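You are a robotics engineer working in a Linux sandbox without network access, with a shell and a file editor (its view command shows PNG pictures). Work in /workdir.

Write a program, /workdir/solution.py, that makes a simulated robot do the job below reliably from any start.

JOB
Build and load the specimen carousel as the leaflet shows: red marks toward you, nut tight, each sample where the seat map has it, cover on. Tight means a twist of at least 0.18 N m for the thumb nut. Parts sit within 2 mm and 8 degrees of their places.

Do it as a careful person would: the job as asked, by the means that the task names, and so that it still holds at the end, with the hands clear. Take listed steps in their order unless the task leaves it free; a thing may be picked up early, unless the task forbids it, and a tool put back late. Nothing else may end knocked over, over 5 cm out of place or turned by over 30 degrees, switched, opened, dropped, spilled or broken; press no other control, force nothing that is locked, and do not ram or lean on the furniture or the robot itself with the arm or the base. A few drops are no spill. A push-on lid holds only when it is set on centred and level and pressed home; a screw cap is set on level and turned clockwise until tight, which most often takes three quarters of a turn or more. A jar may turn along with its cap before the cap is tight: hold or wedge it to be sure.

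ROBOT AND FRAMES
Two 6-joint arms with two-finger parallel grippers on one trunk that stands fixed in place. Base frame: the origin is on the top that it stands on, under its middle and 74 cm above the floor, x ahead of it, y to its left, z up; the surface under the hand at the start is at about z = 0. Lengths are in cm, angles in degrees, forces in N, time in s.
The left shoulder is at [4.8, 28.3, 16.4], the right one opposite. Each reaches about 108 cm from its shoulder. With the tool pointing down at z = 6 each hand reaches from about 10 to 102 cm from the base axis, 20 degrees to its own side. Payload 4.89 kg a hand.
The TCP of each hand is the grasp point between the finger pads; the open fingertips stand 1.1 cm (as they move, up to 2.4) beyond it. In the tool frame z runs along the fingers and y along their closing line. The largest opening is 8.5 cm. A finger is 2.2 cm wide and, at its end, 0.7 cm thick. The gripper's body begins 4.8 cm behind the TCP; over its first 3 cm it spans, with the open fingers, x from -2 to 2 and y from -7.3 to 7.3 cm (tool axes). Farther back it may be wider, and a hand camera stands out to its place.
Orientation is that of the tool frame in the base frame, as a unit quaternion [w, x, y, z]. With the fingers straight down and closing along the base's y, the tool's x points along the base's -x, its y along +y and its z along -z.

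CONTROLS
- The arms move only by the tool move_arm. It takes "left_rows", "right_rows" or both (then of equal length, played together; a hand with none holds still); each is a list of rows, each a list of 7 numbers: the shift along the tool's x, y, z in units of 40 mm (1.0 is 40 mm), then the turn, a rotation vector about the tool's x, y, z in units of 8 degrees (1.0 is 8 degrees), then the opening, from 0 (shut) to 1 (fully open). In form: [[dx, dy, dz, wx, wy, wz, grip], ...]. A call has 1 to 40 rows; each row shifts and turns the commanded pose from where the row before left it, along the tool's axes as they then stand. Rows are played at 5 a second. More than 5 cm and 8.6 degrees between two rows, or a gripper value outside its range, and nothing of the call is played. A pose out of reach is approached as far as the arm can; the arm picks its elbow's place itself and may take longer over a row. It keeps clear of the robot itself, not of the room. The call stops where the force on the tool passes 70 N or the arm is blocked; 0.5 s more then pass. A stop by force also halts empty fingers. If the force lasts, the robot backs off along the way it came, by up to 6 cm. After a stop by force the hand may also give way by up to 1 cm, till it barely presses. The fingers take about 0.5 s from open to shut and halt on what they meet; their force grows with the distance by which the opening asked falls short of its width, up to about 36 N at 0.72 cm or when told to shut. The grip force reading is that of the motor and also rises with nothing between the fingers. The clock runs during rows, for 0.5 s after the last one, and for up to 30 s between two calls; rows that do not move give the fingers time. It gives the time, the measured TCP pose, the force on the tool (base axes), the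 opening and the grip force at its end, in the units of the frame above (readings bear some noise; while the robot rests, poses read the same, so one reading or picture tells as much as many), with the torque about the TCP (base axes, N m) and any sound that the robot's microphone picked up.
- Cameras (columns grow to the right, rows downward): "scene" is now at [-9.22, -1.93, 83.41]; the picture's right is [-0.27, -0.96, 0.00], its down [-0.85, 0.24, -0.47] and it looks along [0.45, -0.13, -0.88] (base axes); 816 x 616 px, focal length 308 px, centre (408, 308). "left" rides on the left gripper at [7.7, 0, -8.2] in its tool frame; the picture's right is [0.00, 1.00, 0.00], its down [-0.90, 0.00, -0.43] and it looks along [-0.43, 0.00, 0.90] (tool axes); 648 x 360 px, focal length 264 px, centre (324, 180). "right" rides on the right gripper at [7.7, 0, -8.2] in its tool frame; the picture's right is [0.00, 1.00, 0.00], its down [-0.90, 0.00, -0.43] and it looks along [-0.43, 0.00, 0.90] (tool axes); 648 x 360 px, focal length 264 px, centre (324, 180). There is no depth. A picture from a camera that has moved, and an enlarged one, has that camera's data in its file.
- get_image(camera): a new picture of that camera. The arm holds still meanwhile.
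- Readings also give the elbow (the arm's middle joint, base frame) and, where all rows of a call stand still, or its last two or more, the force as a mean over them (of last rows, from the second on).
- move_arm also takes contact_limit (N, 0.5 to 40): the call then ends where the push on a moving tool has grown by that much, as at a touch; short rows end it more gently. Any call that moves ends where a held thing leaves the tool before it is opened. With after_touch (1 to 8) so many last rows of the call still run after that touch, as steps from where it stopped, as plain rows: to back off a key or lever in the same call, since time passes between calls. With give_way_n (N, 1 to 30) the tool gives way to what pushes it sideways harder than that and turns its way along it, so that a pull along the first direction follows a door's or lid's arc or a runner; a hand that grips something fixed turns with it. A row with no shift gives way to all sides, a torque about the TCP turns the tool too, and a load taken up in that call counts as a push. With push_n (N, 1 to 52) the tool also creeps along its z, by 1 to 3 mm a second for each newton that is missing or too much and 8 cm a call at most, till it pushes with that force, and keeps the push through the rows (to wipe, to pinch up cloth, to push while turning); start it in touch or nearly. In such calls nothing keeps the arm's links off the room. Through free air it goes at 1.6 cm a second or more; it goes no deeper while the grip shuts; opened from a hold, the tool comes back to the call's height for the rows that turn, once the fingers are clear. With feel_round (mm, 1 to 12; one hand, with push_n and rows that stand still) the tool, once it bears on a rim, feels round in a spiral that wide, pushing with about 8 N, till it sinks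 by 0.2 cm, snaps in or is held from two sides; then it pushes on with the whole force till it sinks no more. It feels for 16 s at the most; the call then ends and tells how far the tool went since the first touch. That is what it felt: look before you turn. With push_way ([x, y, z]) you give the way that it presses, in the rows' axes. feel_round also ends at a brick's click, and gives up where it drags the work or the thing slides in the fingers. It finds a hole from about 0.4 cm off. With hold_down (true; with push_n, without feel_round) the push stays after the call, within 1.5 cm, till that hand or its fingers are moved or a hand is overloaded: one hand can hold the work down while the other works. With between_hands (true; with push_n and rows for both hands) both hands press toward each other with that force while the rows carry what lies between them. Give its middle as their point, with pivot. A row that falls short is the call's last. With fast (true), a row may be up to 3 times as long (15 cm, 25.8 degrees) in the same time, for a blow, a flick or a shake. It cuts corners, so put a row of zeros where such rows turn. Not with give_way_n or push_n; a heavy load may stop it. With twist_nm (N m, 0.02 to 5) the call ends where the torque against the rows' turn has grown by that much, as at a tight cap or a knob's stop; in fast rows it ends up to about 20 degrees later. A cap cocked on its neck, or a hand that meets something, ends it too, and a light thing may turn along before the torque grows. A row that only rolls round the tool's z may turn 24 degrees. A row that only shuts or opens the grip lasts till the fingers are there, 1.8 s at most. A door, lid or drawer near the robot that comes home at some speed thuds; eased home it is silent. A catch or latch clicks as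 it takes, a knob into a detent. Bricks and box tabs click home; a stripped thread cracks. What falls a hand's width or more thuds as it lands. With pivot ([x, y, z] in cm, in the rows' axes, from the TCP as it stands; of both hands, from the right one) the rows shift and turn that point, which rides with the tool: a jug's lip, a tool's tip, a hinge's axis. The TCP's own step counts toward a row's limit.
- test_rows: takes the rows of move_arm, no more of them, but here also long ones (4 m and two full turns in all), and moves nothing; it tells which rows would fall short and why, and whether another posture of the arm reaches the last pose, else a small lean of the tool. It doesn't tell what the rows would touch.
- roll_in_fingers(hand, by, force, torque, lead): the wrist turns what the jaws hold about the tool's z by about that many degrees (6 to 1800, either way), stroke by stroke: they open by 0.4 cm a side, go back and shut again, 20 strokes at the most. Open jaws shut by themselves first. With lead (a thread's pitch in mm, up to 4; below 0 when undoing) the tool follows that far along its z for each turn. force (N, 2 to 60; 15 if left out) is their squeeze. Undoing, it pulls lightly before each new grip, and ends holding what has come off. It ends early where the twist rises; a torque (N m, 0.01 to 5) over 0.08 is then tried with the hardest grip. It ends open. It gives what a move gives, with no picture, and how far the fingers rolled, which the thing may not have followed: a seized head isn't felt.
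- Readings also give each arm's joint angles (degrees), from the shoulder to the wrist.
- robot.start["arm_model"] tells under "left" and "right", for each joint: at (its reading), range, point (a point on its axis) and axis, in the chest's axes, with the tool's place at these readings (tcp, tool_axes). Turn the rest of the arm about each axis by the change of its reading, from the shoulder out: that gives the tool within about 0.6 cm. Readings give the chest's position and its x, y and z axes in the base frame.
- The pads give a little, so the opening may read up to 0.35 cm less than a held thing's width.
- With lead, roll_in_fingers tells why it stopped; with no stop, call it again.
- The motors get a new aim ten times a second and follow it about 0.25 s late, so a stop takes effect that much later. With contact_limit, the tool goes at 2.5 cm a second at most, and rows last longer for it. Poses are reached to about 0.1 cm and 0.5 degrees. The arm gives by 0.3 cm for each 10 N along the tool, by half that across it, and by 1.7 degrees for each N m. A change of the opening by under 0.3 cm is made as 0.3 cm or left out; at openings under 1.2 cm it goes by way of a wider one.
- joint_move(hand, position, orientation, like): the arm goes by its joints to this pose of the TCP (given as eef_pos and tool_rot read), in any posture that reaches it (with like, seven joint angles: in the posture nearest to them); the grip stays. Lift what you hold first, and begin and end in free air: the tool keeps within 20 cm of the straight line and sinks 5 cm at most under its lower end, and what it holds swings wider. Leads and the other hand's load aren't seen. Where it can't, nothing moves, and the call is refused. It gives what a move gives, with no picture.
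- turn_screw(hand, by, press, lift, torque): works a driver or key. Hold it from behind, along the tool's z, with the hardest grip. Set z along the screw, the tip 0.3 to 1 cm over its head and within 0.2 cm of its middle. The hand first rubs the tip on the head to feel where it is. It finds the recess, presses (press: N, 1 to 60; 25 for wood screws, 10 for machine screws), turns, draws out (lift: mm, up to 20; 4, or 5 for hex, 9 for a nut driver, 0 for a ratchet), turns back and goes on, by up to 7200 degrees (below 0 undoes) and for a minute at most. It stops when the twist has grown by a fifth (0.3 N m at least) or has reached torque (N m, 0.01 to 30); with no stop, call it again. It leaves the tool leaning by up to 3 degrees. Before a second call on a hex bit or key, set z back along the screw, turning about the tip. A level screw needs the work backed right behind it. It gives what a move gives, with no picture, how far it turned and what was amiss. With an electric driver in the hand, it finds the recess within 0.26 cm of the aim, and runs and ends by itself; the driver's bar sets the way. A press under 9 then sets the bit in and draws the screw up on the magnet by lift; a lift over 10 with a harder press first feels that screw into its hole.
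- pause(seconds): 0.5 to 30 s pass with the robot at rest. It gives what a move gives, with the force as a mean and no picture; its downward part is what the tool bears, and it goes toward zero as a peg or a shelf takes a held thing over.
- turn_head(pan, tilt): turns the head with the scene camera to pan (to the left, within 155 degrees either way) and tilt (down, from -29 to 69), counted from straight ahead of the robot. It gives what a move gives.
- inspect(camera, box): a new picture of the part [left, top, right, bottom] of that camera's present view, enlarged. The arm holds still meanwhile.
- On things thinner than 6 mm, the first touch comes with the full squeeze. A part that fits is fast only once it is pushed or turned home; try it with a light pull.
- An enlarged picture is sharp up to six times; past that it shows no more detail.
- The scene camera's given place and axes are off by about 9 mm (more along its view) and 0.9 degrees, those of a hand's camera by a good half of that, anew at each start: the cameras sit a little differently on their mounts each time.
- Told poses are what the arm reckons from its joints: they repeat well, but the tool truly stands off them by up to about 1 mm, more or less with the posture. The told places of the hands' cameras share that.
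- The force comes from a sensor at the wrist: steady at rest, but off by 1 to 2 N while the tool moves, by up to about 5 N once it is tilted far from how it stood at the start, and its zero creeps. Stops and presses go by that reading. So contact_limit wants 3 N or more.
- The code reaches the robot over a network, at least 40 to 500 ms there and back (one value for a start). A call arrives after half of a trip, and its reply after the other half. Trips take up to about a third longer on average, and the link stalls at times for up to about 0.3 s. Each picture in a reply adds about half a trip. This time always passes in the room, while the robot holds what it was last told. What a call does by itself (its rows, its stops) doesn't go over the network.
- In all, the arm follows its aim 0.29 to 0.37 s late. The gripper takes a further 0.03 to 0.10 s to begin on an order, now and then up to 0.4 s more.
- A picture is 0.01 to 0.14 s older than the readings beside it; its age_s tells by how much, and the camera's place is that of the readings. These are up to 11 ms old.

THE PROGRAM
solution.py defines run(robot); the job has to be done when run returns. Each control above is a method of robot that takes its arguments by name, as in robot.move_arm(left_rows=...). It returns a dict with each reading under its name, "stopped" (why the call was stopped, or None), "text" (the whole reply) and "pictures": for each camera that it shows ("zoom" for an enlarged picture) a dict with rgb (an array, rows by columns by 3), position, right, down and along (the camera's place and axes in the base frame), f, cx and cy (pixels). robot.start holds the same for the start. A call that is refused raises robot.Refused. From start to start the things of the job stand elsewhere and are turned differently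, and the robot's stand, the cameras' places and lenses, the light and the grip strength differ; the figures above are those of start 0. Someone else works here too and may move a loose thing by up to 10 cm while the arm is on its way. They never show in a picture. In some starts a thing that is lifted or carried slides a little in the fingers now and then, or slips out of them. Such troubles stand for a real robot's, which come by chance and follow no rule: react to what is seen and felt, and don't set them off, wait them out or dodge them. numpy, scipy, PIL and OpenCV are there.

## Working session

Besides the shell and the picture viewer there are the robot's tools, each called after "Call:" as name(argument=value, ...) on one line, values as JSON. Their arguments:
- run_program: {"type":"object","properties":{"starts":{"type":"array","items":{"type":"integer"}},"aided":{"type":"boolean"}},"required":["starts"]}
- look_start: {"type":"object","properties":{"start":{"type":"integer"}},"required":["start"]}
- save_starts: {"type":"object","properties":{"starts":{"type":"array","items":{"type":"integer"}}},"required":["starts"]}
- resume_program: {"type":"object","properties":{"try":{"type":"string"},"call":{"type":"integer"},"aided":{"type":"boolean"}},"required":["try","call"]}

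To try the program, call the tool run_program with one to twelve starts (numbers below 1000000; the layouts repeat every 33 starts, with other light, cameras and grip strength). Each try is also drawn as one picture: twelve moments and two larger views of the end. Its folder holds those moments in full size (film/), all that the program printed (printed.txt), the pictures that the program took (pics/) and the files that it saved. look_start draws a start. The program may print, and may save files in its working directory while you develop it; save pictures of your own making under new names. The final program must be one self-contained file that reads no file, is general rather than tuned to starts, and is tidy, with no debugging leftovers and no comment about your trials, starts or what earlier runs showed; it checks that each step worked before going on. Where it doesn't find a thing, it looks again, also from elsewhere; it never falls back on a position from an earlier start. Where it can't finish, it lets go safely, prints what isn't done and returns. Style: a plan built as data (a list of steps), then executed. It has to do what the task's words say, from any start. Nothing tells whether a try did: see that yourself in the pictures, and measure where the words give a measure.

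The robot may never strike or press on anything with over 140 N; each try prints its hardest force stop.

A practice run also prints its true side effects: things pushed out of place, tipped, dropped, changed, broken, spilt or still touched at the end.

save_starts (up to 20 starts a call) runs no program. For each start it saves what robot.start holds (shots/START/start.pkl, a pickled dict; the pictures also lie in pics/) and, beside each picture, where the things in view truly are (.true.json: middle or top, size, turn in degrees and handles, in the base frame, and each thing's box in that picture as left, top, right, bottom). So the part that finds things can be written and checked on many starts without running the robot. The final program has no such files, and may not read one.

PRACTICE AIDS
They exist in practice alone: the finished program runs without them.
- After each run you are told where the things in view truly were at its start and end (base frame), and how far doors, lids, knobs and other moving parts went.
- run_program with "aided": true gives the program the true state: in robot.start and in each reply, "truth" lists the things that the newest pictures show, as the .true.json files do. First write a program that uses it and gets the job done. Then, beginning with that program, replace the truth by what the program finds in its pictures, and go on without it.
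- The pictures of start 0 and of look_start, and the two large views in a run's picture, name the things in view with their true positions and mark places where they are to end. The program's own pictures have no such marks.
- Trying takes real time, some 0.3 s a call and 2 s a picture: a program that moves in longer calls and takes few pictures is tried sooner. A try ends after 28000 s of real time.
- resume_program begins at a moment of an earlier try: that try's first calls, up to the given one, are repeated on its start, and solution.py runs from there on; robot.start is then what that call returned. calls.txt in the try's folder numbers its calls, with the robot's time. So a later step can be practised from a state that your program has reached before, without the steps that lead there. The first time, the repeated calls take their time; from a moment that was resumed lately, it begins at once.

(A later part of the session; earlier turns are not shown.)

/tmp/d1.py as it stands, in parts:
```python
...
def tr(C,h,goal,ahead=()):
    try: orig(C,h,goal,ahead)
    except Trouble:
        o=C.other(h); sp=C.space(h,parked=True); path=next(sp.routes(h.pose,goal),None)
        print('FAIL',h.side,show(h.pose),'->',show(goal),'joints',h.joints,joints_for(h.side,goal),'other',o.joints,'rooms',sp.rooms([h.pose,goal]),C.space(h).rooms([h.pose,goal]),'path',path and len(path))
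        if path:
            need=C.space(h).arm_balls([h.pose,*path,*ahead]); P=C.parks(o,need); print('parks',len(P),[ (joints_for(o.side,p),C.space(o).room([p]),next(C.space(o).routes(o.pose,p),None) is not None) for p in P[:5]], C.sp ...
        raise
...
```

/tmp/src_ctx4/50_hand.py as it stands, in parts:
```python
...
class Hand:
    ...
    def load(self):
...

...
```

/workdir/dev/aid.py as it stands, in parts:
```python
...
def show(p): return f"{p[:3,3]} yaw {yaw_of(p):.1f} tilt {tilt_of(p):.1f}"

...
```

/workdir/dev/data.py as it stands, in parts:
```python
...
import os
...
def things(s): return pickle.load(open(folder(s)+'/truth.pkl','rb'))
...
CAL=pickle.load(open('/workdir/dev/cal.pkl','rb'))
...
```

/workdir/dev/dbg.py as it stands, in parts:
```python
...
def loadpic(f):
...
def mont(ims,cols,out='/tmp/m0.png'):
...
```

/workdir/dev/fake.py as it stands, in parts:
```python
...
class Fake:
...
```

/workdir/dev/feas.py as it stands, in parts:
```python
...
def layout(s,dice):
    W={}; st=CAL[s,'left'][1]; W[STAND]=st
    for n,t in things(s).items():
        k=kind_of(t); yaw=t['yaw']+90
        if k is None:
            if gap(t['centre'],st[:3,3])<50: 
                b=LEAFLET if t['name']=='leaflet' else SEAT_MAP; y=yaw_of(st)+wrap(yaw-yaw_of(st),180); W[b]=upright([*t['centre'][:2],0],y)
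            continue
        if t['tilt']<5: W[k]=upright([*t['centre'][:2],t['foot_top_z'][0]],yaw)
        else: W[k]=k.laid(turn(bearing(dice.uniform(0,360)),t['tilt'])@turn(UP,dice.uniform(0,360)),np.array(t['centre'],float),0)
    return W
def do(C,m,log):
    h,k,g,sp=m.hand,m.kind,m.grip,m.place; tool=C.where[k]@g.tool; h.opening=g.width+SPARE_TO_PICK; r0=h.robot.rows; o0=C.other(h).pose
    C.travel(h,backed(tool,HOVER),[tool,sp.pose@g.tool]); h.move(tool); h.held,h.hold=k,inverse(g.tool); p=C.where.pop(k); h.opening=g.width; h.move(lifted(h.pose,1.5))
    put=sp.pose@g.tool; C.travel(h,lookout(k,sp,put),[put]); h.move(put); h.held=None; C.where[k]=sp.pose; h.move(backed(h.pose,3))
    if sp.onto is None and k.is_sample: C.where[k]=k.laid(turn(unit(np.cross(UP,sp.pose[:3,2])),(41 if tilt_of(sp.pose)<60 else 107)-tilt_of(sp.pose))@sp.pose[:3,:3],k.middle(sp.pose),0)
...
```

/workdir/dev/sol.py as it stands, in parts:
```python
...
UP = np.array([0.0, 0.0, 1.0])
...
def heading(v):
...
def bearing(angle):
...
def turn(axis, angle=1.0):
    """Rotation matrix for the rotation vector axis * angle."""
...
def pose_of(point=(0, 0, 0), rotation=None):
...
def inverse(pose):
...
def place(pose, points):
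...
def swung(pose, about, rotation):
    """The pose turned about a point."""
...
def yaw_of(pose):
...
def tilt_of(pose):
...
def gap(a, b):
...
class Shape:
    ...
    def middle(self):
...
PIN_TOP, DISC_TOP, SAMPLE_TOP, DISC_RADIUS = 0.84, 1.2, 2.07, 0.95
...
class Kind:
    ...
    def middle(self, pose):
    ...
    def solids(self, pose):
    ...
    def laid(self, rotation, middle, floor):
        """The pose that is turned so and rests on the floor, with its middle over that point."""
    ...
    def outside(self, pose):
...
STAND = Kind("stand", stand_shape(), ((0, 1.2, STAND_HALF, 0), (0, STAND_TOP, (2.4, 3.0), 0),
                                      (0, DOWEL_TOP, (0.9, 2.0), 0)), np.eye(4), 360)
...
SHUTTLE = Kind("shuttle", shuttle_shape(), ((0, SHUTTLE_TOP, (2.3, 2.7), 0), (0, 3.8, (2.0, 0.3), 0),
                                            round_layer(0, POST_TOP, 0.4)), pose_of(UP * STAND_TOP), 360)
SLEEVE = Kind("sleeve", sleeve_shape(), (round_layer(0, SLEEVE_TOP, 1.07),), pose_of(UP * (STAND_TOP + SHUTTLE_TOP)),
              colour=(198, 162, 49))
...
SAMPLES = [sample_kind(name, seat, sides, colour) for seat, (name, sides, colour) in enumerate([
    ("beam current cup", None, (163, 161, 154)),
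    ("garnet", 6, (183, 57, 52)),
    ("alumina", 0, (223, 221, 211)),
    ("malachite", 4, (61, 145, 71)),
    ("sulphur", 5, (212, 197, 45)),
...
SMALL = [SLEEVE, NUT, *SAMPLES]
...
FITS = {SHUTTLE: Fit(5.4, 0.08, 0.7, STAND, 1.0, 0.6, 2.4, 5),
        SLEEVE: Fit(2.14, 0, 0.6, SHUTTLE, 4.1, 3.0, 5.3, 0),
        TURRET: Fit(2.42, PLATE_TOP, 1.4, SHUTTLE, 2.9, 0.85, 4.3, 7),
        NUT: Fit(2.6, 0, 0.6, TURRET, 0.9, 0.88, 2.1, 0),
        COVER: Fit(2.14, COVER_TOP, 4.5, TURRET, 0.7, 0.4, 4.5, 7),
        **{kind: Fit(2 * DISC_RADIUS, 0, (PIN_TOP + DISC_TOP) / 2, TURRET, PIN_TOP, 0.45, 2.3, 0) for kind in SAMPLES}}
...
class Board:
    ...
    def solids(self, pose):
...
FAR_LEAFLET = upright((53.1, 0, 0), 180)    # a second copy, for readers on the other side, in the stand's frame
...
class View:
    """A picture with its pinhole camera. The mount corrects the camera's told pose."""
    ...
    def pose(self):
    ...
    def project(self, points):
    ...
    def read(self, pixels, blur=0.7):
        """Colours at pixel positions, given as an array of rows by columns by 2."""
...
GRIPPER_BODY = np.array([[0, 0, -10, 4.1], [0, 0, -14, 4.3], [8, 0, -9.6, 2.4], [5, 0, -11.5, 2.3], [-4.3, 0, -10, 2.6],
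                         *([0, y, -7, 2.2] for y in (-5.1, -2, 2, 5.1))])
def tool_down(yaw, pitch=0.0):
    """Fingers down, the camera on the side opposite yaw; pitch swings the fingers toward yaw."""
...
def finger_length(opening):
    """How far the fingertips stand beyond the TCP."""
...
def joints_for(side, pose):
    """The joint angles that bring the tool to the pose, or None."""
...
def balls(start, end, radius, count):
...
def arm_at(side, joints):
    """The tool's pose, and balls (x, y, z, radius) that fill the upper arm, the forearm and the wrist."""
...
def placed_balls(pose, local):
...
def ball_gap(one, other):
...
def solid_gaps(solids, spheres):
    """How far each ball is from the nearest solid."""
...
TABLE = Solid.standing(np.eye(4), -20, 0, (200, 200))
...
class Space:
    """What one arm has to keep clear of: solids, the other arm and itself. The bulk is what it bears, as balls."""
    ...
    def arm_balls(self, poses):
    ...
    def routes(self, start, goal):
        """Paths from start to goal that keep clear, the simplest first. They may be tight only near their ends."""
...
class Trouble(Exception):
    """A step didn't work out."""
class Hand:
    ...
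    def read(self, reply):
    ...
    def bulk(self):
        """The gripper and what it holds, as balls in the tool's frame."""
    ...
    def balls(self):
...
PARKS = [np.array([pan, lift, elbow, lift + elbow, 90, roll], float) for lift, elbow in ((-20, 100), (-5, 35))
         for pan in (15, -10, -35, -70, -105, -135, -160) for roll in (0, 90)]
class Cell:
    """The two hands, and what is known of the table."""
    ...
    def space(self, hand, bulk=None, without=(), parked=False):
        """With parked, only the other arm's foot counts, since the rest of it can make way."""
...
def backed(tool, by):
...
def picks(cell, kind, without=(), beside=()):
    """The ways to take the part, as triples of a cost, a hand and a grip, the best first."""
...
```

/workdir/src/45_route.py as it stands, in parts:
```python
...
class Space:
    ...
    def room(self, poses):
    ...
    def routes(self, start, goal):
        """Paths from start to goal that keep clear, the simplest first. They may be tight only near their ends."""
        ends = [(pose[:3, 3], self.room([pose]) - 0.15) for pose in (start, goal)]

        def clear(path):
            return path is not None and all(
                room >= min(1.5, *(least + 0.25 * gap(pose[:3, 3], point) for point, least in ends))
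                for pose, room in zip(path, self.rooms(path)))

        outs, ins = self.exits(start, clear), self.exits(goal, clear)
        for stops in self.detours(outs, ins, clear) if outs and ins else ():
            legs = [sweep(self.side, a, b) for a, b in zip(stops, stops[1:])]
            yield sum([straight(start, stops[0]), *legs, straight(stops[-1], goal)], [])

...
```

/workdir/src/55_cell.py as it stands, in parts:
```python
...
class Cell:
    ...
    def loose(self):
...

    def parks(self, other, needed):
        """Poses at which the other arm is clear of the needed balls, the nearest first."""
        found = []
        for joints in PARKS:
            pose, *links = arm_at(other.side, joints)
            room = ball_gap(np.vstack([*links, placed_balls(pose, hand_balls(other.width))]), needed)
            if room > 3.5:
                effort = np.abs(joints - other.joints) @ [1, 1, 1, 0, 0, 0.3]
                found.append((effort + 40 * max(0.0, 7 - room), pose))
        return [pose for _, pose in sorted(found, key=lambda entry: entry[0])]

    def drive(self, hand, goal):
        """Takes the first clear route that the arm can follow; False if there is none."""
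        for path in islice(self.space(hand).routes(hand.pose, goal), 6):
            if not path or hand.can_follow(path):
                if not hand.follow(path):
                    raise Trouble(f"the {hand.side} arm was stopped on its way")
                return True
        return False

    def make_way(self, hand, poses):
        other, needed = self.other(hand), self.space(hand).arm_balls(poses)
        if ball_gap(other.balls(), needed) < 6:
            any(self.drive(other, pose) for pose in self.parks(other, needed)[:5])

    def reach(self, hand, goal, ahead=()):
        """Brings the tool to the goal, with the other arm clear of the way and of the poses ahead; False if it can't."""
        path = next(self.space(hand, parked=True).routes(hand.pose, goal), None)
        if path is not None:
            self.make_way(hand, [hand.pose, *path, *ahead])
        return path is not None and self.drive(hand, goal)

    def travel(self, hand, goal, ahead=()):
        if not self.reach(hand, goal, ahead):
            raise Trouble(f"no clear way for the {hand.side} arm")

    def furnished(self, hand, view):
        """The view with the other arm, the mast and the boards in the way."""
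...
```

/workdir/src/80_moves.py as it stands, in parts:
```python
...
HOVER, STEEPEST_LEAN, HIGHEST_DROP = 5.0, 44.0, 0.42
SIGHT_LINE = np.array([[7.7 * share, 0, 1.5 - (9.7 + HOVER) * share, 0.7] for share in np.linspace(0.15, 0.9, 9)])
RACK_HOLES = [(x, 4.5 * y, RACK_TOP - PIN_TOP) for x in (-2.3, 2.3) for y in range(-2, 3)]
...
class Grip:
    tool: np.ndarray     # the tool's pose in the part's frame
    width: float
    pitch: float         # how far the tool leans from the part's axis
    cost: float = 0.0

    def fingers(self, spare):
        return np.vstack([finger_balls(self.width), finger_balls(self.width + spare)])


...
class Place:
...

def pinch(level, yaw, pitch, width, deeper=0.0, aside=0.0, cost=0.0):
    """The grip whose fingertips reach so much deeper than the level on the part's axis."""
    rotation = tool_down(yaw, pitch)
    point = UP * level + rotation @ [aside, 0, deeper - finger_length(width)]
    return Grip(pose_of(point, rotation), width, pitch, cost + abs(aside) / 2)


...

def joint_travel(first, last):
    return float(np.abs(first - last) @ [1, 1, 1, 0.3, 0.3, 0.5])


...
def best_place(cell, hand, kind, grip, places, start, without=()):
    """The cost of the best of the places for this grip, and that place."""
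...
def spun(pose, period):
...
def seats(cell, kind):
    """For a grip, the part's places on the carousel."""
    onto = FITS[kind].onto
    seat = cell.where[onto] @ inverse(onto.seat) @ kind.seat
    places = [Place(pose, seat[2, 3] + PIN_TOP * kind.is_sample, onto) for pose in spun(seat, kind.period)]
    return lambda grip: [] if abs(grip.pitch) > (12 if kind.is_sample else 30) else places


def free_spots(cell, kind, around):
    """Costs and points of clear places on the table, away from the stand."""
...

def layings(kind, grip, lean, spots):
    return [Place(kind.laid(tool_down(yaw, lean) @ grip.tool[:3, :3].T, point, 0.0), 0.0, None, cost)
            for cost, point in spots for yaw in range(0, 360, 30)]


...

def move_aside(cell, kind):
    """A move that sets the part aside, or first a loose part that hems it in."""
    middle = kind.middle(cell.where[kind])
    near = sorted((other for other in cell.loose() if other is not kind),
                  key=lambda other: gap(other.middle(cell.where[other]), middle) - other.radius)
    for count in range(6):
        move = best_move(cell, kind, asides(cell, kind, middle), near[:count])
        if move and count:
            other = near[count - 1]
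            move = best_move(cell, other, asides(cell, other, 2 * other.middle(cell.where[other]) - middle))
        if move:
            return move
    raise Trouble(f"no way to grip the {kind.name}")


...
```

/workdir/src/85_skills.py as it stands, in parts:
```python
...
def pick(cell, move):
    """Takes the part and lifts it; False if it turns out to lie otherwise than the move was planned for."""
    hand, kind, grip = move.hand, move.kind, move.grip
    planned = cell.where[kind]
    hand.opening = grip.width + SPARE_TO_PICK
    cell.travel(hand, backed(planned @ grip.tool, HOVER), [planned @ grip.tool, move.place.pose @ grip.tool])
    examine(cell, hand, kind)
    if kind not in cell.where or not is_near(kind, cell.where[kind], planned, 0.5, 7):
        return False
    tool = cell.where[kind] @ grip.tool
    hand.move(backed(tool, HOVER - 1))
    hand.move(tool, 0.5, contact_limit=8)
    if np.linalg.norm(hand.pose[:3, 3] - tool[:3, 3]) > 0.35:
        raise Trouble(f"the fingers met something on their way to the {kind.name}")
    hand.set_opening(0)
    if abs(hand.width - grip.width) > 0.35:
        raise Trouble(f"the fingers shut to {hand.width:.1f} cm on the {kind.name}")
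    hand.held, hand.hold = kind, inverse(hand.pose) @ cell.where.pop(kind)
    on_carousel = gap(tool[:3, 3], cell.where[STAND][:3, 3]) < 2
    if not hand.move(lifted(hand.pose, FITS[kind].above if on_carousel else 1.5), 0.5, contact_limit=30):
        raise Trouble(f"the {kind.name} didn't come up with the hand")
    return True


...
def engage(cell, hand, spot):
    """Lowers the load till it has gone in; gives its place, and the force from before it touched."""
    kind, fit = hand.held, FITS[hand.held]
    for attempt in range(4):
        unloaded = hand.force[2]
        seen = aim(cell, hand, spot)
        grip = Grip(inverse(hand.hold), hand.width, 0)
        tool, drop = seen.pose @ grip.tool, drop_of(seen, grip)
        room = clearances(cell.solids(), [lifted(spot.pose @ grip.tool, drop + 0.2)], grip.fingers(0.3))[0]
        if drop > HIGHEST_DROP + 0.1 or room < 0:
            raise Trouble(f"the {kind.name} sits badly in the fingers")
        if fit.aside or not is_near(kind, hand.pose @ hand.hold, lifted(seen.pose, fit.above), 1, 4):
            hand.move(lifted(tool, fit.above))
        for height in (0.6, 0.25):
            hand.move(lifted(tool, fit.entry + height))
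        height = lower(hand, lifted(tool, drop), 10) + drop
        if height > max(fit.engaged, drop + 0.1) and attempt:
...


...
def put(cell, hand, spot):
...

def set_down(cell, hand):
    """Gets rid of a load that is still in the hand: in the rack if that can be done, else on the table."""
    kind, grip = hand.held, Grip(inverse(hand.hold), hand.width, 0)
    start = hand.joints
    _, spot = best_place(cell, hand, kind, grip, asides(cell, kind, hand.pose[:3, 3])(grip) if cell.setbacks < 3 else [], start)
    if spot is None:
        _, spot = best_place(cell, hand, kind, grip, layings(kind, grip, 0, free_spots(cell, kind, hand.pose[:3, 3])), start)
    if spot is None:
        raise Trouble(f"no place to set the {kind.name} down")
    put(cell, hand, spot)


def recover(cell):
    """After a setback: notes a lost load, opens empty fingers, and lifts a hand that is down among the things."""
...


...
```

```bash
cd /workdir; export OMP_NUM_THREADS=1 OPENBLAS_NUM_THREADS=1; S="14 19 23" timeout 500 python3 /tmp/d1.py | cut -c1-900
```

```text
FAIL right [ -2.836 -69.786  68.486] yaw 45.0 tilt 180.0 -> [18.7   31.8    8.105] yaw 3.0 tilt 180.0 joints [-135.   -5.   35.   30.   90.    0.] [  69.928   41.108   73.17   114.278   90.    -113.072] other [ 63.94   14.751 111.64  136.374  96.693  33.508] rooms [4.407 0.9  ] [ 4.407 -9.734] path 72
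parks 0 [] 1.1210962647877134
14 cpu 24 rows 420 grapL[t0 p0 c0.0>rack]* carnL[t0 p0 c0.0>rack] shutL sleeL[t0 p12 c0.8>shut] turrL[t0 p12 c0.8>shut]* thumL* beamL garnL alumL malaL[t0 p12 c1.4>turr] TROUBLE no clear way for the right arm sulphur [18.7 31.8  1. ]
FAIL right [-21.431 -66.244  38.944] yaw 20.0 tilt 180.0 -> [19.5   32.2    8.105] yaw -82.0 tilt 180.0 joints [-160.  -20.  100.   80.   90.   -0.] [ 69.454  41.808  71.92  113.728  90.    -28.546] other [ 51.883   7.169 114.631 121.8    90.     67.224] rooms [6.764 1.347] [ 6.764 -9.806] path 76
parks 0 [] 2.0438987291595065
19 cpu 25 rows 276 sulpR[t0 p0 c0.0>rack] shutL* sleeL turrL* thumL TROUBLE no clear way for the right arm beam current cup [19.5 32.2  1. ]
FAIL right [20.4   32.8    4.605] yaw -78.0 tilt 180.0 -> [22.107 -7.023 11.465] yaw -83.3 tilt 180.0 joints [ 68.971  44.912  71.919 116.831  90.    -33.029] [ 44.909  -7.783 133.427 125.644  90.    -51.765] other [ 55.948   6.497 118.108 124.605  90.     41.622] rooms [1.5   1.012] [-9.194 -8.896] path 17
parks 6 [(array([-160.,  -20.,  100.,   80.,   90.,   -0.]), 1.7235980592302944, False), (array([-160.,  -20.,  100.,   80.,   90.,   90.]), 1.7235980592302944, False), (array([-135.,   -5.,   35.,   30.,   90.,    0.]), 1.2432689284678986, False), (array([-160.,   -5.,   35.,   30.,   90.,   -0.]), 1.7235980592302944, False), (array([-135.,   -5.,   35.,   30.,   90.,   90.]), 1.2432689284678986, False)] -9.19439607451556
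23 cpu 45 rows 358 azurL[t0 p0 c0.0>rack] shutL* sleeL turrL[t0 p12 c0.8>shut]* thumL beamL TROUBLE no clear way for the right arm garnet 
```

```bash
cd /workdir; cat > /tmp/d2.py <<'E'
import sys; sys.argv=['x']; sys.path.insert(0,'/workdir/dev')
from feas import *
R=Fake(19); C=Cell(R); C.where=layout(19,np.random.default_rng(19)); C.unknown=LEAFLET.solids(C.where[STAND]@FAR_LEAFLET)
h=C.hands[0]; h.opening=h.width=3; sp=C.space(h,parked=True)
g=pose_of([19.5,32.2,8.1],tool_down(98)); a=arm_at('right',np.array([-160,-20,100,80,90,0.]))[0]
path=next(sp.routes(a,g)); print(np.array([p[:3,3] for p in path[-25::3]]).round(0))
for need in (sp.arm_balls([g]),sp.arm_balls(path)):
  for j in PARKS[::2]:
    pose,*links=arm_at('left',j); print(j[:3],pose[:3,3].round(0),[round(ball_gap(l,need),1) for l in (links[0][:4],links[0][4:8],links[0][8:],links[1],links[2])],end=' | ' if j[0]>-160 else '\n')
P=picks(C,SAMPLES[0]); print([(round(c,1),h.side,g.pitch,round(yaw_of(C.where[SAMPLES[0]]@g.tool))) for c,h,g in P[:5]], [(round(c,1),g.pitch,round(yaw_of(C.where[SAMPLES[0]]@g.tool))) for c,h,g in P if h.side=='left'][:8])
E
python3 /tmp/d2.py
```

```text
[[ 26. -24.  59.]
 [ 33. -14.  58.]
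 [ 35.  -2.  54.]
 [ 34.   9.  49.]
 [ 30.  20.  43.]
 [ 23.  29.  37.]
 [ 20.  32.  31.]
 [ 20.  32.  19.]
 [ 20.  32.   8.]]
[ 15. -20. 100.] [35. 20. 39.] [4.3, 2.5, 5.0, 18.9, 13.0] | [-10. -20. 100.] [42. 35. 39.] [4.3, -1.7, -0.5, 20.0, 20.8] | [-35. -20. 100.] [42. 51. 39.] [4.3, -6.4, -5.8, 20.7, 24.8] | [-70. -20. 100.] [30. 69. 39.] [4.3, -6.9, -7.2, 19.5, 30.8] | [-105.  -20.  100.] [10. 78. 39.] [4.3, -0.1, -2.2, 15.6, 36.9] | [-135.  -20.  100.] [-9. 76. 39.] [4.3, 4.2, 5.1, 13.6, 40.7] | [-160.  -20.  100.] [-21.  66.  39.] [4.3, 4.9, 11.0, 14.1, 40.9]
[15. -5. 35.] [28. 22. 68.] [4.3, 2.5, 5.0, 23.0, 39.0] | [-10.  -5.  35.] [34. 33. 68.] [4.3, -1.7, -0.5, 22.4, 41.9] | [-35.  -5.  35.] [35. 46. 68.] [4.3, -6.4, -5.8, 21.5, 44.0] | [-70.  -5.  35.] [27. 62. 68.] [4.3, -6.9, -5.9, 20.3, 48.7] | [-105.   -5.   35.] [12. 70. 68.] [4.3, -0.1, 1.4, 19.3, 53.5] | [-135.   -5.   35.] [-3. 70. 68.] [4.3, 4.2, 7.8, 19.0, 56.6] | [-160.   -5.   35.] [-14.  63.  68.] [4.3, 4.9, 12.4, 19.3, 57.9]
[ 15. -20. 100.] [35. 20. 39.] [4.3, 2.5, 5.0, -2.8, -7.9] | [-10. -20. 100.] [42. 35. 39.] [4.3, -1.8, -0.6, 2.8, -0.8] | [-35. -20. 100.] [42. 51. 39.] [4.3, -6.6, -6.1, 6.5, 8.3] | [-70. -20. 100.] [30. 69. 39.] [4.3, -6.9, -9.2, 6.7, 18.4] | [-105.  -20.  100.] [10. 78. 39.] [4.3, -0.1, -8.5, -1.4, 26.7] | [-135.  -20.  100.] [-9. 76. 39.] [4.3, 4.2, -7.2, -5.8, 31.6] | [-160.  -20.  100.] [-21.  66.  39.] [4.3, 4.9, -5.6, -3.0, 31.7]
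[15. -5. 35.] [28. 22. 68.] [4.3, 2.5, 5.0, 8.6, 4.9] | [-10.  -5.  35.] [34. 33. 68.] [4.3, -1.8, -0.6, 8.5, 10.8] | [-35.  -5.  35.] [35. 46. 68.] [4.3, -6.6, -6.1, 8.3, 19.6] | [-70.  -5.  35.] [27. 62. 68.] [4.3, -6.9, -8.9, 6.8, 28.4] | [-105.   -5.   35.] [12. 70. 68.] [4.3, -0.1, -0.9, 4.9, 34.1] | [-135.   -5.   35.] [-3. 70. 68.] [4.3, 4.2, 2.6, 4.3, 37.6] | [-160.   -5.   35.] [-14.  63.  68.] [4.3, 4.9, 2.7, 4.8, 37.5]
[(np.float64(0.7), 'right', 0, -82), (np.float64(0.8), 'right', 0, 8), (np.float64(0.9), 'right', 0, -76), (np.float64(1.0), 'right', 0, -88), (np.float64(1.0), 'right', 0, 14)] [(np.float64(2.4), -33, 149), (np.float64(2.4), -33, 134), (np.float64(2.5), -33, 164), (np.float64(2.5), -33, 119), (np.float64(2.7), -33, 149), (np.float64(2.7), -33, 134), (np.float64(2.7), -24, 119), (np.float64(2.7), -24, 134)]
```

```bash
cd /workdir; python3 - <<'E'
def sub(f,a,b):
    s=open(f).read(); assert s.count(a)==1,(f,a); open(f,'w').write(s.replace(a,b))
f='src/55_cell.py'; s=open(f).read()
i=s.index('    def parks'); j=s.index('    def drive')
s=s[:i]+'''    def parks(self, hand, needed, wished):
        """Poses at which the arm is clear of the needed balls and, if it may be, of the wished ones; the best first."""
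        found = []
        for joints in PARKS:
            pose, *links = arm_at(hand.side, joints)
            arm = np.vstack([*links, placed_balls(pose, hand.bulk())])
            if ball_gap(arm, needed) > 3.2:
                effort = np.abs(joints - hand.joints) @ [1, 1, 1, 0, 0, 0.3]
                found.append((effort + 40 * max(0.0, 7 - ball_gap(arm, wished)), pose))
        return [pose for _, pose in sorted(found, key=lambda entry: entry[0])]

'''+s[j:]
i=s.index('    def make_way'); j=s.index('    def travel')
s=s[:i]+'''    def reach(self, hand, goal, ahead=()):
        """Brings the tool to the goal, with the other arm clear of the way and of the poses ahead; False if it can't."""
        other, space = self.other(hand), self.space(hand, parked=True)
        path = next(space.routes(hand.pose, goal), None)
        if path is None:
            return False
        needed, wished = (space.arm_balls([hand.pose, *poses, *ahead]) for poses in ([goal], path))
        if ball_gap(other.balls(), wished) > 6:
            return self.drive(hand, goal)
        return any(self.drive(other, park) and self.drive(hand, goal) for park in self.parks(other, needed, wished)[:5])

'''+s[j:]
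open(f,'w').write(s)
sub('src/45_route.py','''        ends = [(pose[:3, 3], self.room([pose]) - 0.15) for pose in (start, goal)]
''','''        ends = [(start[:3, 3], self.room([start]) - 0.15), (goal[:3, 3], max(0.0, self.room([goal])) - 0.15)]
''')
f='src/80_moves.py'; s=open(f).read()
s=s.replace('''    pitch: float         # how far the tool leans from the part's axis
    cost: float = 0.0
''','''    pitch: float = 0.0   # how far the tool leans from the part's axis
    cost: float = 0.0
    lay: float = None    # the tool's lean for laying the part on the table, where it can't be stood upright
    play: float = 0.35   # how far the width may turn out otherwise
''')
i=s.index('def pinch'); j=s.index('def joint_travel')
s=s[:i]+'''def pinch(level, yaw, pitch, width, deeper=0.0, aside=0.0, cost=0.0, lay=None):
    """The grip whose fingertips reach so much deeper than the level on the part's axis."""
    rotation = tool_down(yaw, pitch)
    point = UP * level + rotation @ [aside, 0, deeper - finger_length(width)]
    return Grip(pose_of(point, rotation), width, pitch, cost + abs(aside) / 2, lay)


def standing_grips(kind, yaws):
    fit = FITS[kind]
    if kind.is_sample:
        return [pinch(fit.level, yaw, 0, fit.width, deeper, 0, cost) for yaw in yaws[0] + np.arange(0, 360, 6)
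                for deeper, cost in ((0.35, 0.0), (0.13, 0.5))] + [
            pinch(fit.level, yaw, pitch, fit.width, 0.2, aside, 0.6 + abs(pitch) / 20)
            for yaw in yaws for pitch in PITCHES for aside in (-0.5, 0, 0.5)]
    widths = {0: 5.4, 90: 4.6, 180: 5.4, 270: 4.6} if kind is SHUTTLE else dict.fromkeys(yaws, fit.width)
    return [pinch(fit.lowest + 0.22 + (1.1 - abs(pitch) / 90) * math.sin(math.radians(abs(pitch))), yaw, pitch, width,
                  0, -pitch / 90, abs(pitch) / 15) for yaw, width in widths.items() for pitch in PITCHES]


def tipping_grips(kind, tilt, yaws):
    """Grips on a thing that lies on its side or top, with which the hand can tip it over to its next rest."""
    fit, rest = FITS[kind], 15 if not kind.is_sample else 43 if tilt < 140 else 110
    return [pinch(fit.level, yaw, sign * (tilt - lean), fit.width, 0.2, aside, abs(lean - 33) / 30, sign * (tilt - lean - rest))
            for yaw in yaws for sign in (-1, 1) for lean in (24, 33, 41) for aside in (-0.25, 0, 0.25)]


def rough_grips(kind, pose, yaws):
    """Upright grips at any turn on a thing that lies aslant. They serve only to carry it to a freer spot."""
    width = max(FITS[kind].width, 2.2)
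    point = [*kind.middle(pose)[:2], kind.outside(pose)[:, 2].min() + 0.25 + finger_length(width)]
    return [Grip(inverse(pose) @ pose_of(point, tool_down(yaw)) @ pose_of([aside, 0, 0]), width, 90, 5 + abs(aside), 0, width - 1)
            for yaw in yaws for aside in (-0.6, 0, 0.6)]


def grips(kind, pose):
    """The grips that may serve for the part as it lies."""
    tilt, yaws = tilt_of(pose), heading(pose[2, :2]) + np.arange(0, 360, 15)
    rough = rough_grips(kind, pose, yaws) if kind in SMALL and tilt > 20 else []
    return rough + (tipping_grips(kind, tilt, yaws) if tilt > 65 else standing_grips(kind, yaws))


'''+s[j:]
s=s.replace('''SIGHT_LINE =''','''PITCHES = (0, -12, 12, -24, 24, -33, 33, -41, 41)
SIGHT_LINE =''')
i=s.index('def layings'); j=s.index('def move_aside')
s=s[:i]+'''def rack_places(cell, kind):
    """The free holes in the rack that the turret won't overhang."""
    others = [solid for other in cell.loose() for solid in other.solids(cell.where[other])] + [TABLE]
    places = []
    for hole in RACK_HOLES if RACK in cell.where else ():
        pose = cell.where[RACK] @ pose_of(hole)
        distance = gap(pose[:3, 3], cell.where[STAND][:3, 3])
        if distance > 12 and solid_gaps(others, np.array([[*kind.middle(pose) + 0.5 * UP, 2]]))[0] > 0:
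            places += [Place(turned, pose[2, 3] + PIN_TOP, RACK, distance / 40) for turned in spun(pose, 30)]
    return places


def asides(cell, kind, around):
    """For a grip, the places where the part can wait. An upright sample waits in the rack."""
    spots, holes = free_spots(cell, kind, around), rack_places(cell, kind)

    def places_for(grip):
        if grip.lay is None and kind.is_sample:
            return holes
        rotations = [turn(UP, yaw) if grip.lay is None else tool_down(yaw, grip.lay) @ grip.tool[:3, :3].T
                     for yaw in range(0, 360, 30)]
        return [Place(kind.laid(rotation, point, 0.0), 0.0, None, cost) for cost, point in spots for rotation in rotations]

    return places_for


'''+s[j:]
s=s.replace('abs(grip.pitch) > (12 if kind.is_sample else 30)','abs(grip.pitch) > (12 if kind.is_sample else 24)')
open(f,'w').write(s)
f='src/85_skills.py'; s=open(f).read()
i=s.index('def set_down'); j=s.index('def recover')
s=s[:i]+'''def set_down(cell, hand):
    """Sets aside a load that is still in the hand: upright if that can be done, else as it hangs."""
    kind, places_for = hand.held, asides(cell, hand.held, hand.pose[:3, 3])
    for lay in (None, 0) if cell.setbacks < 4 else (0,):
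        grip = Grip(inverse(hand.hold), hand.width, lay=lay)
        _, spot = best_place(cell, hand, kind, grip, places_for(grip), hand.joints)
        if spot:
            put(cell, hand, spot)
            return
    raise Trouble(f"no place to set the {kind.name} down")


'''+s[j:]
s=s.replace('Grip(inverse(hand.hold), hand.width, 0)','Grip(inverse(hand.hold), hand.width)').replace('abs(hand.width - grip.width) > 0.35','abs(hand.width - grip.width) > grip.play')
open(f,'w').write(s)
s=open('dev/feas.py').read()
s=s.replace('''        else: W[k]=k.laid(turn(bearing(dice.uniform(0,360)),t['tilt'])@turn(UP,dice.uniform(0,360)),np.array(t['centre'],float),0)
''','''        else: W[k]=k.laid(turn(bearing(dice.uniform(0,360)),t['tilt'])@turn(UP,dice.uniform(0,360)),np.array(t['centre'],float),0)
    for k in SAMPLES:
        for n in range(50):
            if tilt_of(W[k])<5 or solid_gaps([so for o in W if o is not k for so in o.solids(W[o])],placed_balls(W[k],k.hull)).min()>-.05: break
            W[k]=swung(W[k],k.middle(W[k]),turn(UP,dice.uniform(0,360)))
''')
open('dev/feas.py','w').write(s)
E
cat > /tmp/short.sh <<'E'
sed -E 's/ [a-z]{4}[LR]\*?( |$)/ . /g; s/ [a-z]{4}[LR]\*?( |$)/ . /g; s/ [a-z]{4}[LR]\[t0 p0 c0.[05]>(turr|rack)\]\*?//g; s/( \.)+/ ./g' "$@"
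E
export OMP_NUM_THREADS=1 OPENBLAS_NUM_THREADS=1; cd dev; python3 build.py; (python3 feas.py 3 10 14 22 43 55 76 88 40 > /tmp/f0.txt 2>&1 &) ; sleep 2; timeout 560 python3 feas.py 7 19 23 13 56 53 86 89 73 > /tmp/f1.txt 2>&1; sleep 20; sh /tmp/short.sh /tmp/f0.txt /tmp/f1.txt
```

```text
3 cpu 12 rows 83 azurL[t0 p12 c1.2>rack] . TROUBLE no way to grip the sleeve sleeve [93.4 12.6  0.6]
10 cpu 44 rows 827 grapR[t41 p90 c5.6>tab]* . garnL[t0 p-12 c1.4>turr] . grapL[t41 p0 c0.8>turr]* rhodR[t0 p12 c1.2>turr]* . fluoR[t0 p-12 c1.2>turr] . 
14 cpu 11 rows 207 . sleeL[t0 p12 c0.9>shut] TROUBLE no clear way for the left arm turret 
22 cpu 35 rows 882 carnL[t111 p90 c5.0>tab] shutL[t0 p12 c0.9>stan] . thumL[t0 p12 c0.9>turr] . sulpR[t0 p12 c1.4>turr] . carnR[t107 p74 c0.0>tab] carnL[t41 p12 c1.4>turr]* . 
43 cpu 34 rows 785 grapR[t41 p90 c5.6>tab]* . garnL[t0 p-12 c1.4>turr] . grapR[t41 p12 c1.2>turr]* rhodR[t0 p12 c1.2>turr]* . fluoR[t0 p-12 c1.2>turr] . 
55 cpu 37 rows 923 carnL[t111 p90 c5.0>tab] shutL[t0 p12 c0.9>stan] . thumL[t0 p12 c0.9>turr] . sulpR[t0 p12 c1.4>turr] . carnL[t107 p83 c0.3>tab]* carnL[t41 p12 c1.4>turr]* . 
76 cpu 35 rows 753 grapR[t41 p33 c2.5>rack] . garnL[t0 p-12 c1.4>turr] . rhodR[t0 p12 c1.2>turr]* . fluoR[t0 p-12 c1.2>turr] . 
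88 cpu 36 rows 884 carnL[t111 p90 c5.0>tab] shutL[t0 p12 c0.9>stan] . thumL[t0 p12 c0.9>turr] . sulpR[t0 p12 c1.4>turr] . carnR[t107 p74 c0.0>tab] carnL[t41 p12 c1.4>turr]* . 
40 cpu 41 rows 820 . rhodR[t112 p90 c5.6>tab] rhodR[t107 p74 c0.0>tab] rhodL[t41 p12 c1.4>turr]* . 
7 cpu 35 rows 818 . rhodR[t112 p90 c5.6>tab] rhodR[t107 p83 c0.3>tab] rhodL[t41 p12 c1.2>turr]* . 
19 cpu 37 rows 777 . 
23 cpu 26 rows 205 carnL[t41 p90 c5.6>tab] . TROUBLE no clear way for the left arm turret 
13 cpu 42 rows 940 beamL[t0 p12 c1.2>rack] azurL[t0 p12 c1.2>rack] . thumR[t0 p-24 c1.7>turr]* . sulpR[t0 p12 c1.2>turr] . carnR[t0 p-24 c2.0>rack] . 
56 cpu 23 rows 162 . TROUBLE no clear way for the left arm turret 
53 cpu 46 rows 777 beamR[t0 p-12 c1.2>rack] . sleeL[t0 p-12 c0.9>shut] . garnL[t43 p90 c5.6>tab] garnL[t41 p12 c1.4>turr] alumL[t41 p12 c1.2>turr] . 
86 cpu 53 rows 837 beamR[t0 p-12 c1.2>rack] . sleeL[t0 p-12 c0.9>shut] . garnL[t43 p90 c5.6>tab] garnL[t41 p0 c0.8>turr]* alumR[t41 p12 c1.2>turr]* . 
89 cpu 26 rows 206 carnL[t41 p90 c5.6>tab] . TROUBLE no clear way for the left arm turret 
73 cpu 36 rows 783 . rhodL[t112 p79 c0.1>tab] rhodL[t41 p12 c1.2>turr]* . 
```

```bash
cd /workdir; export OMP_NUM_THREADS=1 OPENBLAS_NUM_THREADS=1; sed -i 's/P=C.parks(o,need)/P=C.parks(o,C.space(h).arm_balls([h.pose,goal,*ahead]),need)/' /tmp/d1.py; S="14 23" timeout 500 python3 /tmp/d1.py | cut -c1-900;  cat > /tmp/d2.py <<'E'
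import sys; sys.argv=['x']; sys.path.insert(0,'/workdir/dev')
from feas import *
R=Fake(3); C=Cell(R); C.where=layout(3,np.random.default_rng(3)); C.unknown=LEAFLET.solids(C.where[STAND]@FAR_LEAFLET)
for k,p in C.where.items(): print(getattr(k,'name',k),show(p))
k=SLEEVE; pose=C.where[k]
for side in ('left','right'):
  for pitch in (0,12,24,33,41,50):
    out=[]
    for yaw in range(-90,91,30):
      for t in (pose_of(pose[:3,3]+UP*.6,tool_down(yaw,pitch)),pose_of(pose[:3,3]+UP*.6,tool_down(yaw+180,-pitch))):
        t=backed(t,2.4); sp=Space(side,GRIPPER_BODY,C.solids([k]),np.array([[0,0,-99,1.]])); out.append(sp.room([t]))
    print(side,pitch,np.round(out,1))
E
python3 /tmp/d2.py
```

```text
FAIL left [  5.562 -27.057   5.101] yaw 112.0 tilt 168.0 -> [26.702 -7.826 15.457] yaw -164.8 tilt 168.0 joints [ 80.063  33.156  96.931 141.83   92.49   11.807] [ 58.291  10.746 109.307 123.519 101.496  73.095] other [-70.  -5.  35.  30.  90.   0.] rooms [-1.374  3.21 ] [-1.374  3.21 ] path 15
parks 0 [] -1.3735047371970008
14 cpu 12 rows 207 grapL[t0 p0 c0.0>rack]* carnL[t0 p0 c0.0>rack] shutL sleeL[t0 p12 c0.9>shut] TROUBLE no clear way for the left arm turret 
FAIL left [ 21.296 -38.243   5.101] yaw 75.0 tilt 168.0 -> [31.832 -6.058 15.457] yaw 165.7 tilt 168.0 joints [ 67.585  47.502  69.839 126.923  82.743 -36.805] [ 50.738   8.828 113.486 132.021  97.089  35.809] other [15. -5. 35. 30. 90.  0.] rooms [-0.219  3.21 ] [-0.219  3.21 ] path 16
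parks 0 [] -0.21946320491558602
23 cpu 26 rows 205 azurL[t0 p0 c0.0>rack] carnL[t41 p90 c5.6>tab] shutL* sleeL TROUBLE no clear way for the left arm turret 
stand [74.514  4.524  0.   ] yaw -179.9 tilt 0.0
shuttle [60.4 29.8  0. ] yaw -106.0 tilt 0.0
sleeve [93.4 12.6  0. ] yaw 34.0 tilt 0.0
turret [81.7 36.2  0. ] yaw 78.0 tilt 0.0
beam current cup [69.4 16.8  0. ] yaw -138.0 tilt 0.0
garnet [ 63.9 -22.4   0. ] yaw -35.0 tilt 0.0
alumina [76.  13.8  0. ] yaw 121.0 tilt 0.0
malachite [88.2 -6.7  0. ] yaw -30.0 tilt 0.0
sulphur [ 55.  -25.4   0. ] yaw -48.0 tilt 0.0
graphite [86.7 -1.6  0. ] yaw 136.0 tilt 0.0
rhodonite [93.9 -6.9  0. ] yaw 19.0 tilt 0.0
azurite [82.1  2.5  0. ] yaw -55.0 tilt 0.0
carnelian [63.7 -1.2  0. ] yaw -150.0 tilt 0.0
fluorite [ 75.1 -37.3   0. ] yaw 176.0 tilt 0.0
cover [ 60.  -12.5   0. ] yaw 180.0 tilt 0.0
thumb nut [61.8 16.9  0. ] yaw 65.0 tilt 0.0
Board(half=(9.65, 21.0), top=26.6, lean=29.0) [45.1 16.5  0. ] yaw -178.0 tilt 0.0
rack [ 73.5 -17.    0. ] yaw 180.0 tilt 0.0
Board(half=(8.2, 12.0), top=25.7, lean=26.5) [ 42.3 -26.6   0. ] yaw 176.0 tilt 0.0
left 0 [-inf -inf -inf -inf -inf -inf -inf -inf -inf -inf -inf -inf -inf -inf]
left 12 [-4.8 -4.8 -5.5 -5.5 -4.3 -4.3 -4.  -4.  -4.6 -4.6 -5.8 -5.8 -inf -inf]
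left 24 [-4.1 -4.1 -4.  -4.  -2.7 -2.7 -2.1 -2.1 -3.4 -3.4 -5.2 -5.2 -inf -inf]
left 33 [-3.2 -3.2 -3.2 -3.2 -2.3 -2.3 -1.5 -1.5 -3.1 -3.1 -5.4 -5.4 -inf -inf]
left 41 [-3.  -3.  -2.8 -2.8 -2.5 -2.5 -1.6 -inf -3.4 -3.4 -5.8 -5.8 -inf -inf]
left 50 [-3.8 -3.8 -2.5 -2.5 -3.3 -3.3 -2.2 -inf -4.3 -4.3 -6.1 -6.1 -inf -inf]
right 0 [-inf -inf -inf -inf -inf -inf -inf -inf -inf -inf -inf -inf -inf -inf]
right 12 [-inf -inf -inf -inf -inf -inf -inf -inf -inf -inf -inf -inf -inf -inf]
right 24 [-inf -inf -inf -inf -inf -inf -inf -inf -inf -inf -inf -inf -inf -inf]
right 33 [-inf -inf -inf -inf -inf -inf -inf -inf -4.1 -inf -5.7 -5.7 -inf -inf]
right 41 [-inf -inf -inf -inf -inf -inf -7.1 -7.1 -3.9 -inf -4.7 -4.7 -inf -inf]
right 50 [-inf -inf -inf -inf -inf -inf -6.7 -6.7 -3.8 -inf -5.2 -5.2 -inf -inf]
```

```bash
cd /workdir; export OMP_NUM_THREADS=1 OPENBLAS_NUM_THREADS=1; cat > /tmp/d2.py <<'E'
import sys; sys.argv=['x']; sys.path.insert(0,'/workdir/dev')
from feas import *
R=Fake(3); C=Cell(R); C.where=layout(3,np.random.default_rng(3)); far=LEAFLET.solids(C.where[STAND]@FAR_LEAFLET); near=LEAFLET.solids(C.where[LEAFLET])
print([t for t in things(3).values() if t['name']=='leaflet'])
k=SLEEVE; pose=C.where[k]
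for pitch in (24,33,41):
    for yaw in (-60,-45,-30,-15,0,15):
        t=backed(pose_of(pose[:3,3]+UP*.6,tool_down(yaw,pitch)),2.4); j=joints_for('left',t); _,u,f,w=arm_at('left',j); B=np.vstack([u,f,w])
        print(pitch,yaw,j.round(0),[(int(g.argmin()),round(g.min(),1)) for g in (solid_gaps(S,B) for S in (far[1:2],far[2:],near[1:2],near[2:]))])
E
python3 /tmp/d2.py; ls shots/3/pics; python3 dev/mont.py /tmp/m0.png 1 1 0 shots/3/pics/000_scene.png
```

```text
[{'name': 'leaflet', 'centre': [45.1, 16.5, 13.3], 'size': [42.0, 19.3, 26.5], 'yaw': 92.0, 'tilt': 0, 'foot_top_z': [0.0, 26.5]}]
24 -60 [  5.  61.  51. 126.  70. -53.] [(13, np.float64(-3.3)), (12, np.float64(2.9)), (15, np.float64(2.9)), (14, np.float64(8.1))]
24 -45 [  6.  59.  56. 134.  75. -37.] [(13, np.float64(-2.6)), (12, np.float64(3.6)), (15, np.float64(4.2)), (14, np.float64(9.1))]
24 -30 [  8.  58.  58. 139.  81. -21.] [(13, np.float64(-2.0)), (12, np.float64(4.0)), (16, np.float64(5.0)), (14, np.float64(9.8))]
24 -15 [ 10.  58.  58. 141.  88.  -5.] [(13, np.float64(-1.6)), (12, np.float64(4.2)), (16, np.float64(5.3)), (14, np.float64(10.1))]
24 0 [ 12.  59.  57. 140.  95.  11.] [(13, np.float64(-1.4)), (12, np.float64(4.2)), (16, np.float64(5.1)), (14, np.float64(10.0))]
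24 15 [ 13.  61.  53. 135. 101.  26.] [(14, np.float64(-1.6)), (12, np.float64(4.0)), (19, np.float64(4.3)), (14, np.float64(9.6))]
33 -60 [  2.  60.  58. 137.  63. -53.] [(13, np.float64(-2.5)), (12, np.float64(3.3)), (15, np.float64(3.4)), (14, np.float64(8.6))]
33 -45 [  4.  58.  64. 148.  69. -36.] [(13, np.float64(-2.1)), (12, np.float64(3.9)), (15, np.float64(4.7)), (14, np.float64(9.6))]
33 -30 [  7.  57.  67. 154.  78. -20.] [(13, np.float64(-1.6)), (12, np.float64(4.3)), (15, np.float64(5.6)), (14, np.float64(10.3))]
33 -15 [  9.  57.  67. 157.  87.  -5.] [(13, np.float64(-1.1)), (12, np.float64(4.6)), (16, np.float64(6.1)), (14, np.float64(10.7))]
33 0 [ 12.  58.  65. 155.  97.  10.] [(13, np.float64(-0.8)), (12, np.float64(4.7)), (16, np.float64(5.9)), (14, np.float64(10.7))]
33 15 [ 15.  60.  60. 150. 106.  26.] [(14, np.float64(-1.2)), (12, np.float64(4.5)), (19, np.float64(4.9)), (14, np.float64(10.3))]
41 -60 [  1.  60.  63. 147.  56. -52.] [(13, np.float64(-2.1)), (12, np.float64(3.3)), (15, np.float64(3.0)), (14, np.float64(8.3))]
41 -45 [  3.  58.  69. 160.  64. -34.] [(13, np.float64(-2.1)), (12, np.float64(3.8)), (15, np.float64(4.3)), (14, np.float64(9.3))]
41 -30 [  6.  57.  72. 168.  74. -19.] [(13, np.float64(-1.8)), (12, np.float64(4.2)), (15, np.float64(5.2)), (14, np.float64(10.0))]
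41 -15 [  9.  58.  72. 171.  86.  -4.] [(13, np.float64(-1.3)), (12, np.float64(4.4)), (16, np.float64(5.8)), (14, np.float64(10.4))]
41 0 [ 13.  59.  70. 169.  98.  10.] [(13, np.float64(-0.9)), (12, np.float64(4.6)), (16, np.float64(5.7)), (14, np.float64(10.5))]
41 15 [ 16.  61.  64. 162. 110.  24.] [(14, np.float64(-1.5)), (12, np.float64(4.5)), (19, np.float64(4.4)), (14, np.float64(10.2))]
000_left.json
000_left.png
000_left.true.json
000_right.json
000_right.png
000_right.true.json
000_scene.json
000_scene.png
000_scene.true.json
```

View /workdir/shots/3/pics/000_scene.png

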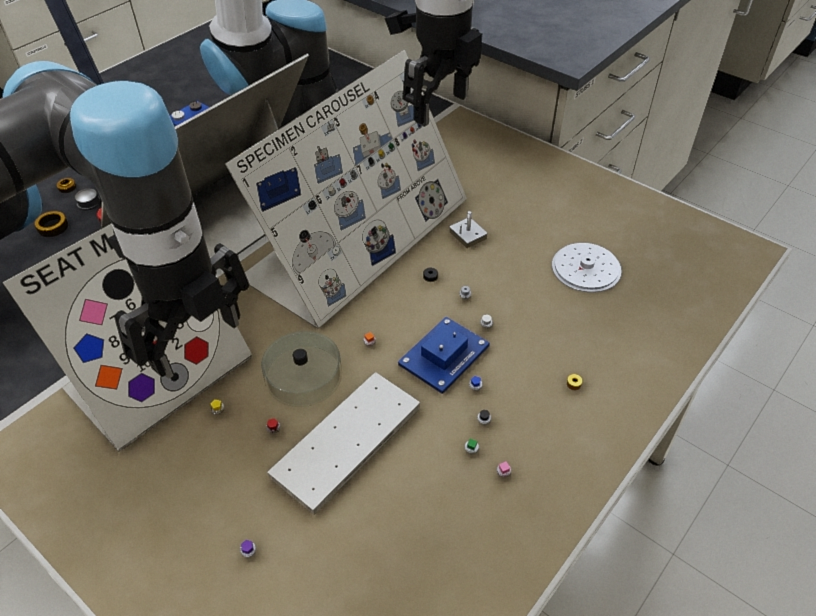

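```bash
cd /workdir; for s in 3 13 36; do python3 - <<E
import json
for c in ('scene','left','right'):
    for t in json.load(open('shots/$s/pics/000_%s.true.json'%c))['things']:
        if t['name'] in('leaflet','seat map','height sleeve'): print($s,c,t)
E
done
```

```text
3 scene {'name': 'height sleeve', 'centre': [93.4, 12.6, 0.6], 'size': [2.2, 2.1, 1.2], 'yaw': -56.0, 'tilt': 0, 'foot_top_z': [0.0, 1.2], 'box': [567, 374, 582, 390]}
3 scene {'name': 'leaflet', 'centre': [45.1, 16.5, 13.3], 'size': [42.0, 19.3, 26.5], 'yaw': 92.0, 'tilt': 0, 'foot_top_z': [0.0, 26.5], 'box': [226, 50, 467, 329]}
3 left {'name': 'height sleeve', 'centre': [93.4, 12.6, 0.6], 'size': [2.2, 2.1, 1.2], 'yaw': -56.0, 'tilt': 0, 'foot_top_z': [0.0, 1.2], 'box': [277, 271, 289, 283]}
3 left {'name': 'leaflet', 'centre': [45.1, 16.5, 13.3], 'size': [42.0, 19.3, 26.5], 'yaw': 92.0, 'tilt': 0, 'foot_top_z': [0.0, 26.5], 'box': [37, 0, 503, 74]}
3 right {'name': 'height sleeve', 'centre': [93.4, 12.6, 0.6], 'size': [2.2, 2.1, 1.2], 'yaw': -56.0, 'tilt': 0, 'foot_top_z': [0.0, 1.2], 'box': [549, 259, 567, 273]}
3 right {'name': 'leaflet', 'centre': [45.1, 16.5, 13.3], 'size': [42.0, 19.3, 26.5], 'yaw': 92.0, 'tilt': 0, 'foot_top_z': [0.0, 26.5], 'box': [535, 0, 648, 29]}
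13 scene {'name': 'height sleeve', 'centre': [57.4, -7.9, 0.6], 'size': [2.2, 2.1, 1.2], 'yaw': 160.0, 'tilt': 0, 'foot_top_z': [0.0, 1.2], 'box': [496, 268, 510, 282]}
13 scene {'name': 'leaflet', 'centre': [43.5, 14.7, 13.3], 'size': [42.0, 19.3, 26.5], 'yaw': 88.0, 'tilt': 0, 'foot_top_z': [0.0, 26.5], 'box': [533, 104, 816, 454]}
13 left {'name': 'height sleeve', 'centre': [57.4, -7.9, 0.6], 'size': [2.2, 2.1, 1.2], 'yaw': 160.0, 'tilt': 0, 'foot_top_z': [0.0, 1.2], 'box': [99, 113, 120, 129]}
13 left {'name': 'leaflet', 'centre': [43.5, 14.7, 13.3], 'size': [42.0, 19.3, 26.5], 'yaw': 88.0, 'tilt': 0, 'foot_top_z': [0.0, 26.5], 'box': [0, 0, 488, 98]}
13 right {'name': 'height sleeve', 'centre': [57.4, -7.9, 0.6], 'size': [2.2, 2.1, 1.2], 'yaw': 160.0, 'tilt': 0, 'foot_top_z': [0.0, 1.2], 'box': [488, 45, 514, 66]}
13 right {'name': 'leaflet', 'centre': [43.5, 14.7, 13.3], 'size': [42.0, 19.3, 26.5], 'yaw': 88.0, 'tilt': 0, 'foot_top_z': [0.0, 26.5], 'box': [523, 0, 648, 11]}
36 scene {'name': 'height sleeve', 'centre': [93.4, 12.6, 0.6], 'size': [2.2, 2.1, 1.2], 'yaw': -56.0, 'tilt': 0, 'foot_top_z': [0.0, 1.2], 'box': [560, 389, 577, 406]}
36 scene {'name': 'seat map', 'centre': [41.8, -26.9, 12.8], 'size': [24.0, 16.4, 25.7], 'yaw': 88.0, 'tilt': 0, 'foot_top_z': [0.0, 25.7], 'box': [0, 171, 231, 423]}
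36 left {'name': 'height sleeve', 'centre': [93.4, 12.6, 0.6], 'size': [2.2, 2.1, 1.2], 'yaw': -56.0, 'tilt': 0, 'foot_top_z': [0.0, 1.2], 'box': [292, 289, 303, 300]}
36 left {'name': 'seat map', 'centre': [41.8, -26.9, 12.8], 'size': [24.0, 16.4, 25.7], 'yaw': 88.0, 'tilt': 0, 'foot_top_z': [0.0, 25.7], 'box': [0, 26, 115, 97]}
36 right {'name': 'height sleeve', 'centre': [93.4, 12.6, 0.6], 'size': [2.2, 2.1, 1.2], 'yaw': -56.0, 'tilt': 0, 'foot_top_z': [0.0, 1.2]}
36 right {'name': 'seat map', 'centre': [41.8, -26.9, 12.8], 'size': [24.0, 16.4, 25.7], 'yaw': 88.0, 'tilt': 0, 'foot_top_z': [0.0, 25.7], 'box': [76, 0, 526, 125]}
```

```bash
cd /workdir; cat > /tmp/d2.py <<'E'
import sys; sys.path.insert(0,'/workdir/dev')
from data import *
ims=[]
for s in (3,13,36):
    st=CAL[s%33,'left'][1]; v=View(loadpic(f'/workdir/shots/{s}/pics/000_scene'))
    im=v.rgb[...,::-1].copy(); so=LEAFLET.solids(st@FAR_LEAFLET)[1]
    P=place(so.pose,np.array([[0,-1,-1],[0,1,-1],[0,1,1],[0,-1,1]])*so.half); print(P); cv2.polylines(im,[v.project(P).astype(np.int32)],True,(0,255,0),1); ims.append(im)
for f in sorted(glob.glob('/workdir/runs/024_start3/pics/*_left.png'))[:1]:
    v=View(loadpic(f)); im=v.rgb[...,::-1].copy();  cv2.polylines(im,[v.project(P).astype(np.int32)],True,(0,255,0),1); ims.append(im)
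mont(ims,2)
E
python3 /tmp/d2.py
```

```text
[[ 12.062 -16.584  -0.145]
 [ 11.99   25.416  -0.145]
 [ 26.735  25.442  26.455]
 [ 26.807 -16.558  26.455]]
[[ 12.12  -16.598  -0.145]
 [ 12.022  25.402  -0.145]
 [ 26.767  25.436  26.455]
 [ 26.864 -16.564  26.455]]
[[ 12.062 -16.584  -0.145]
 [ 11.99   25.416  -0.145]
 [ 26.735  25.442  26.455]
 [ 26.807 -16.558  26.455]]
```

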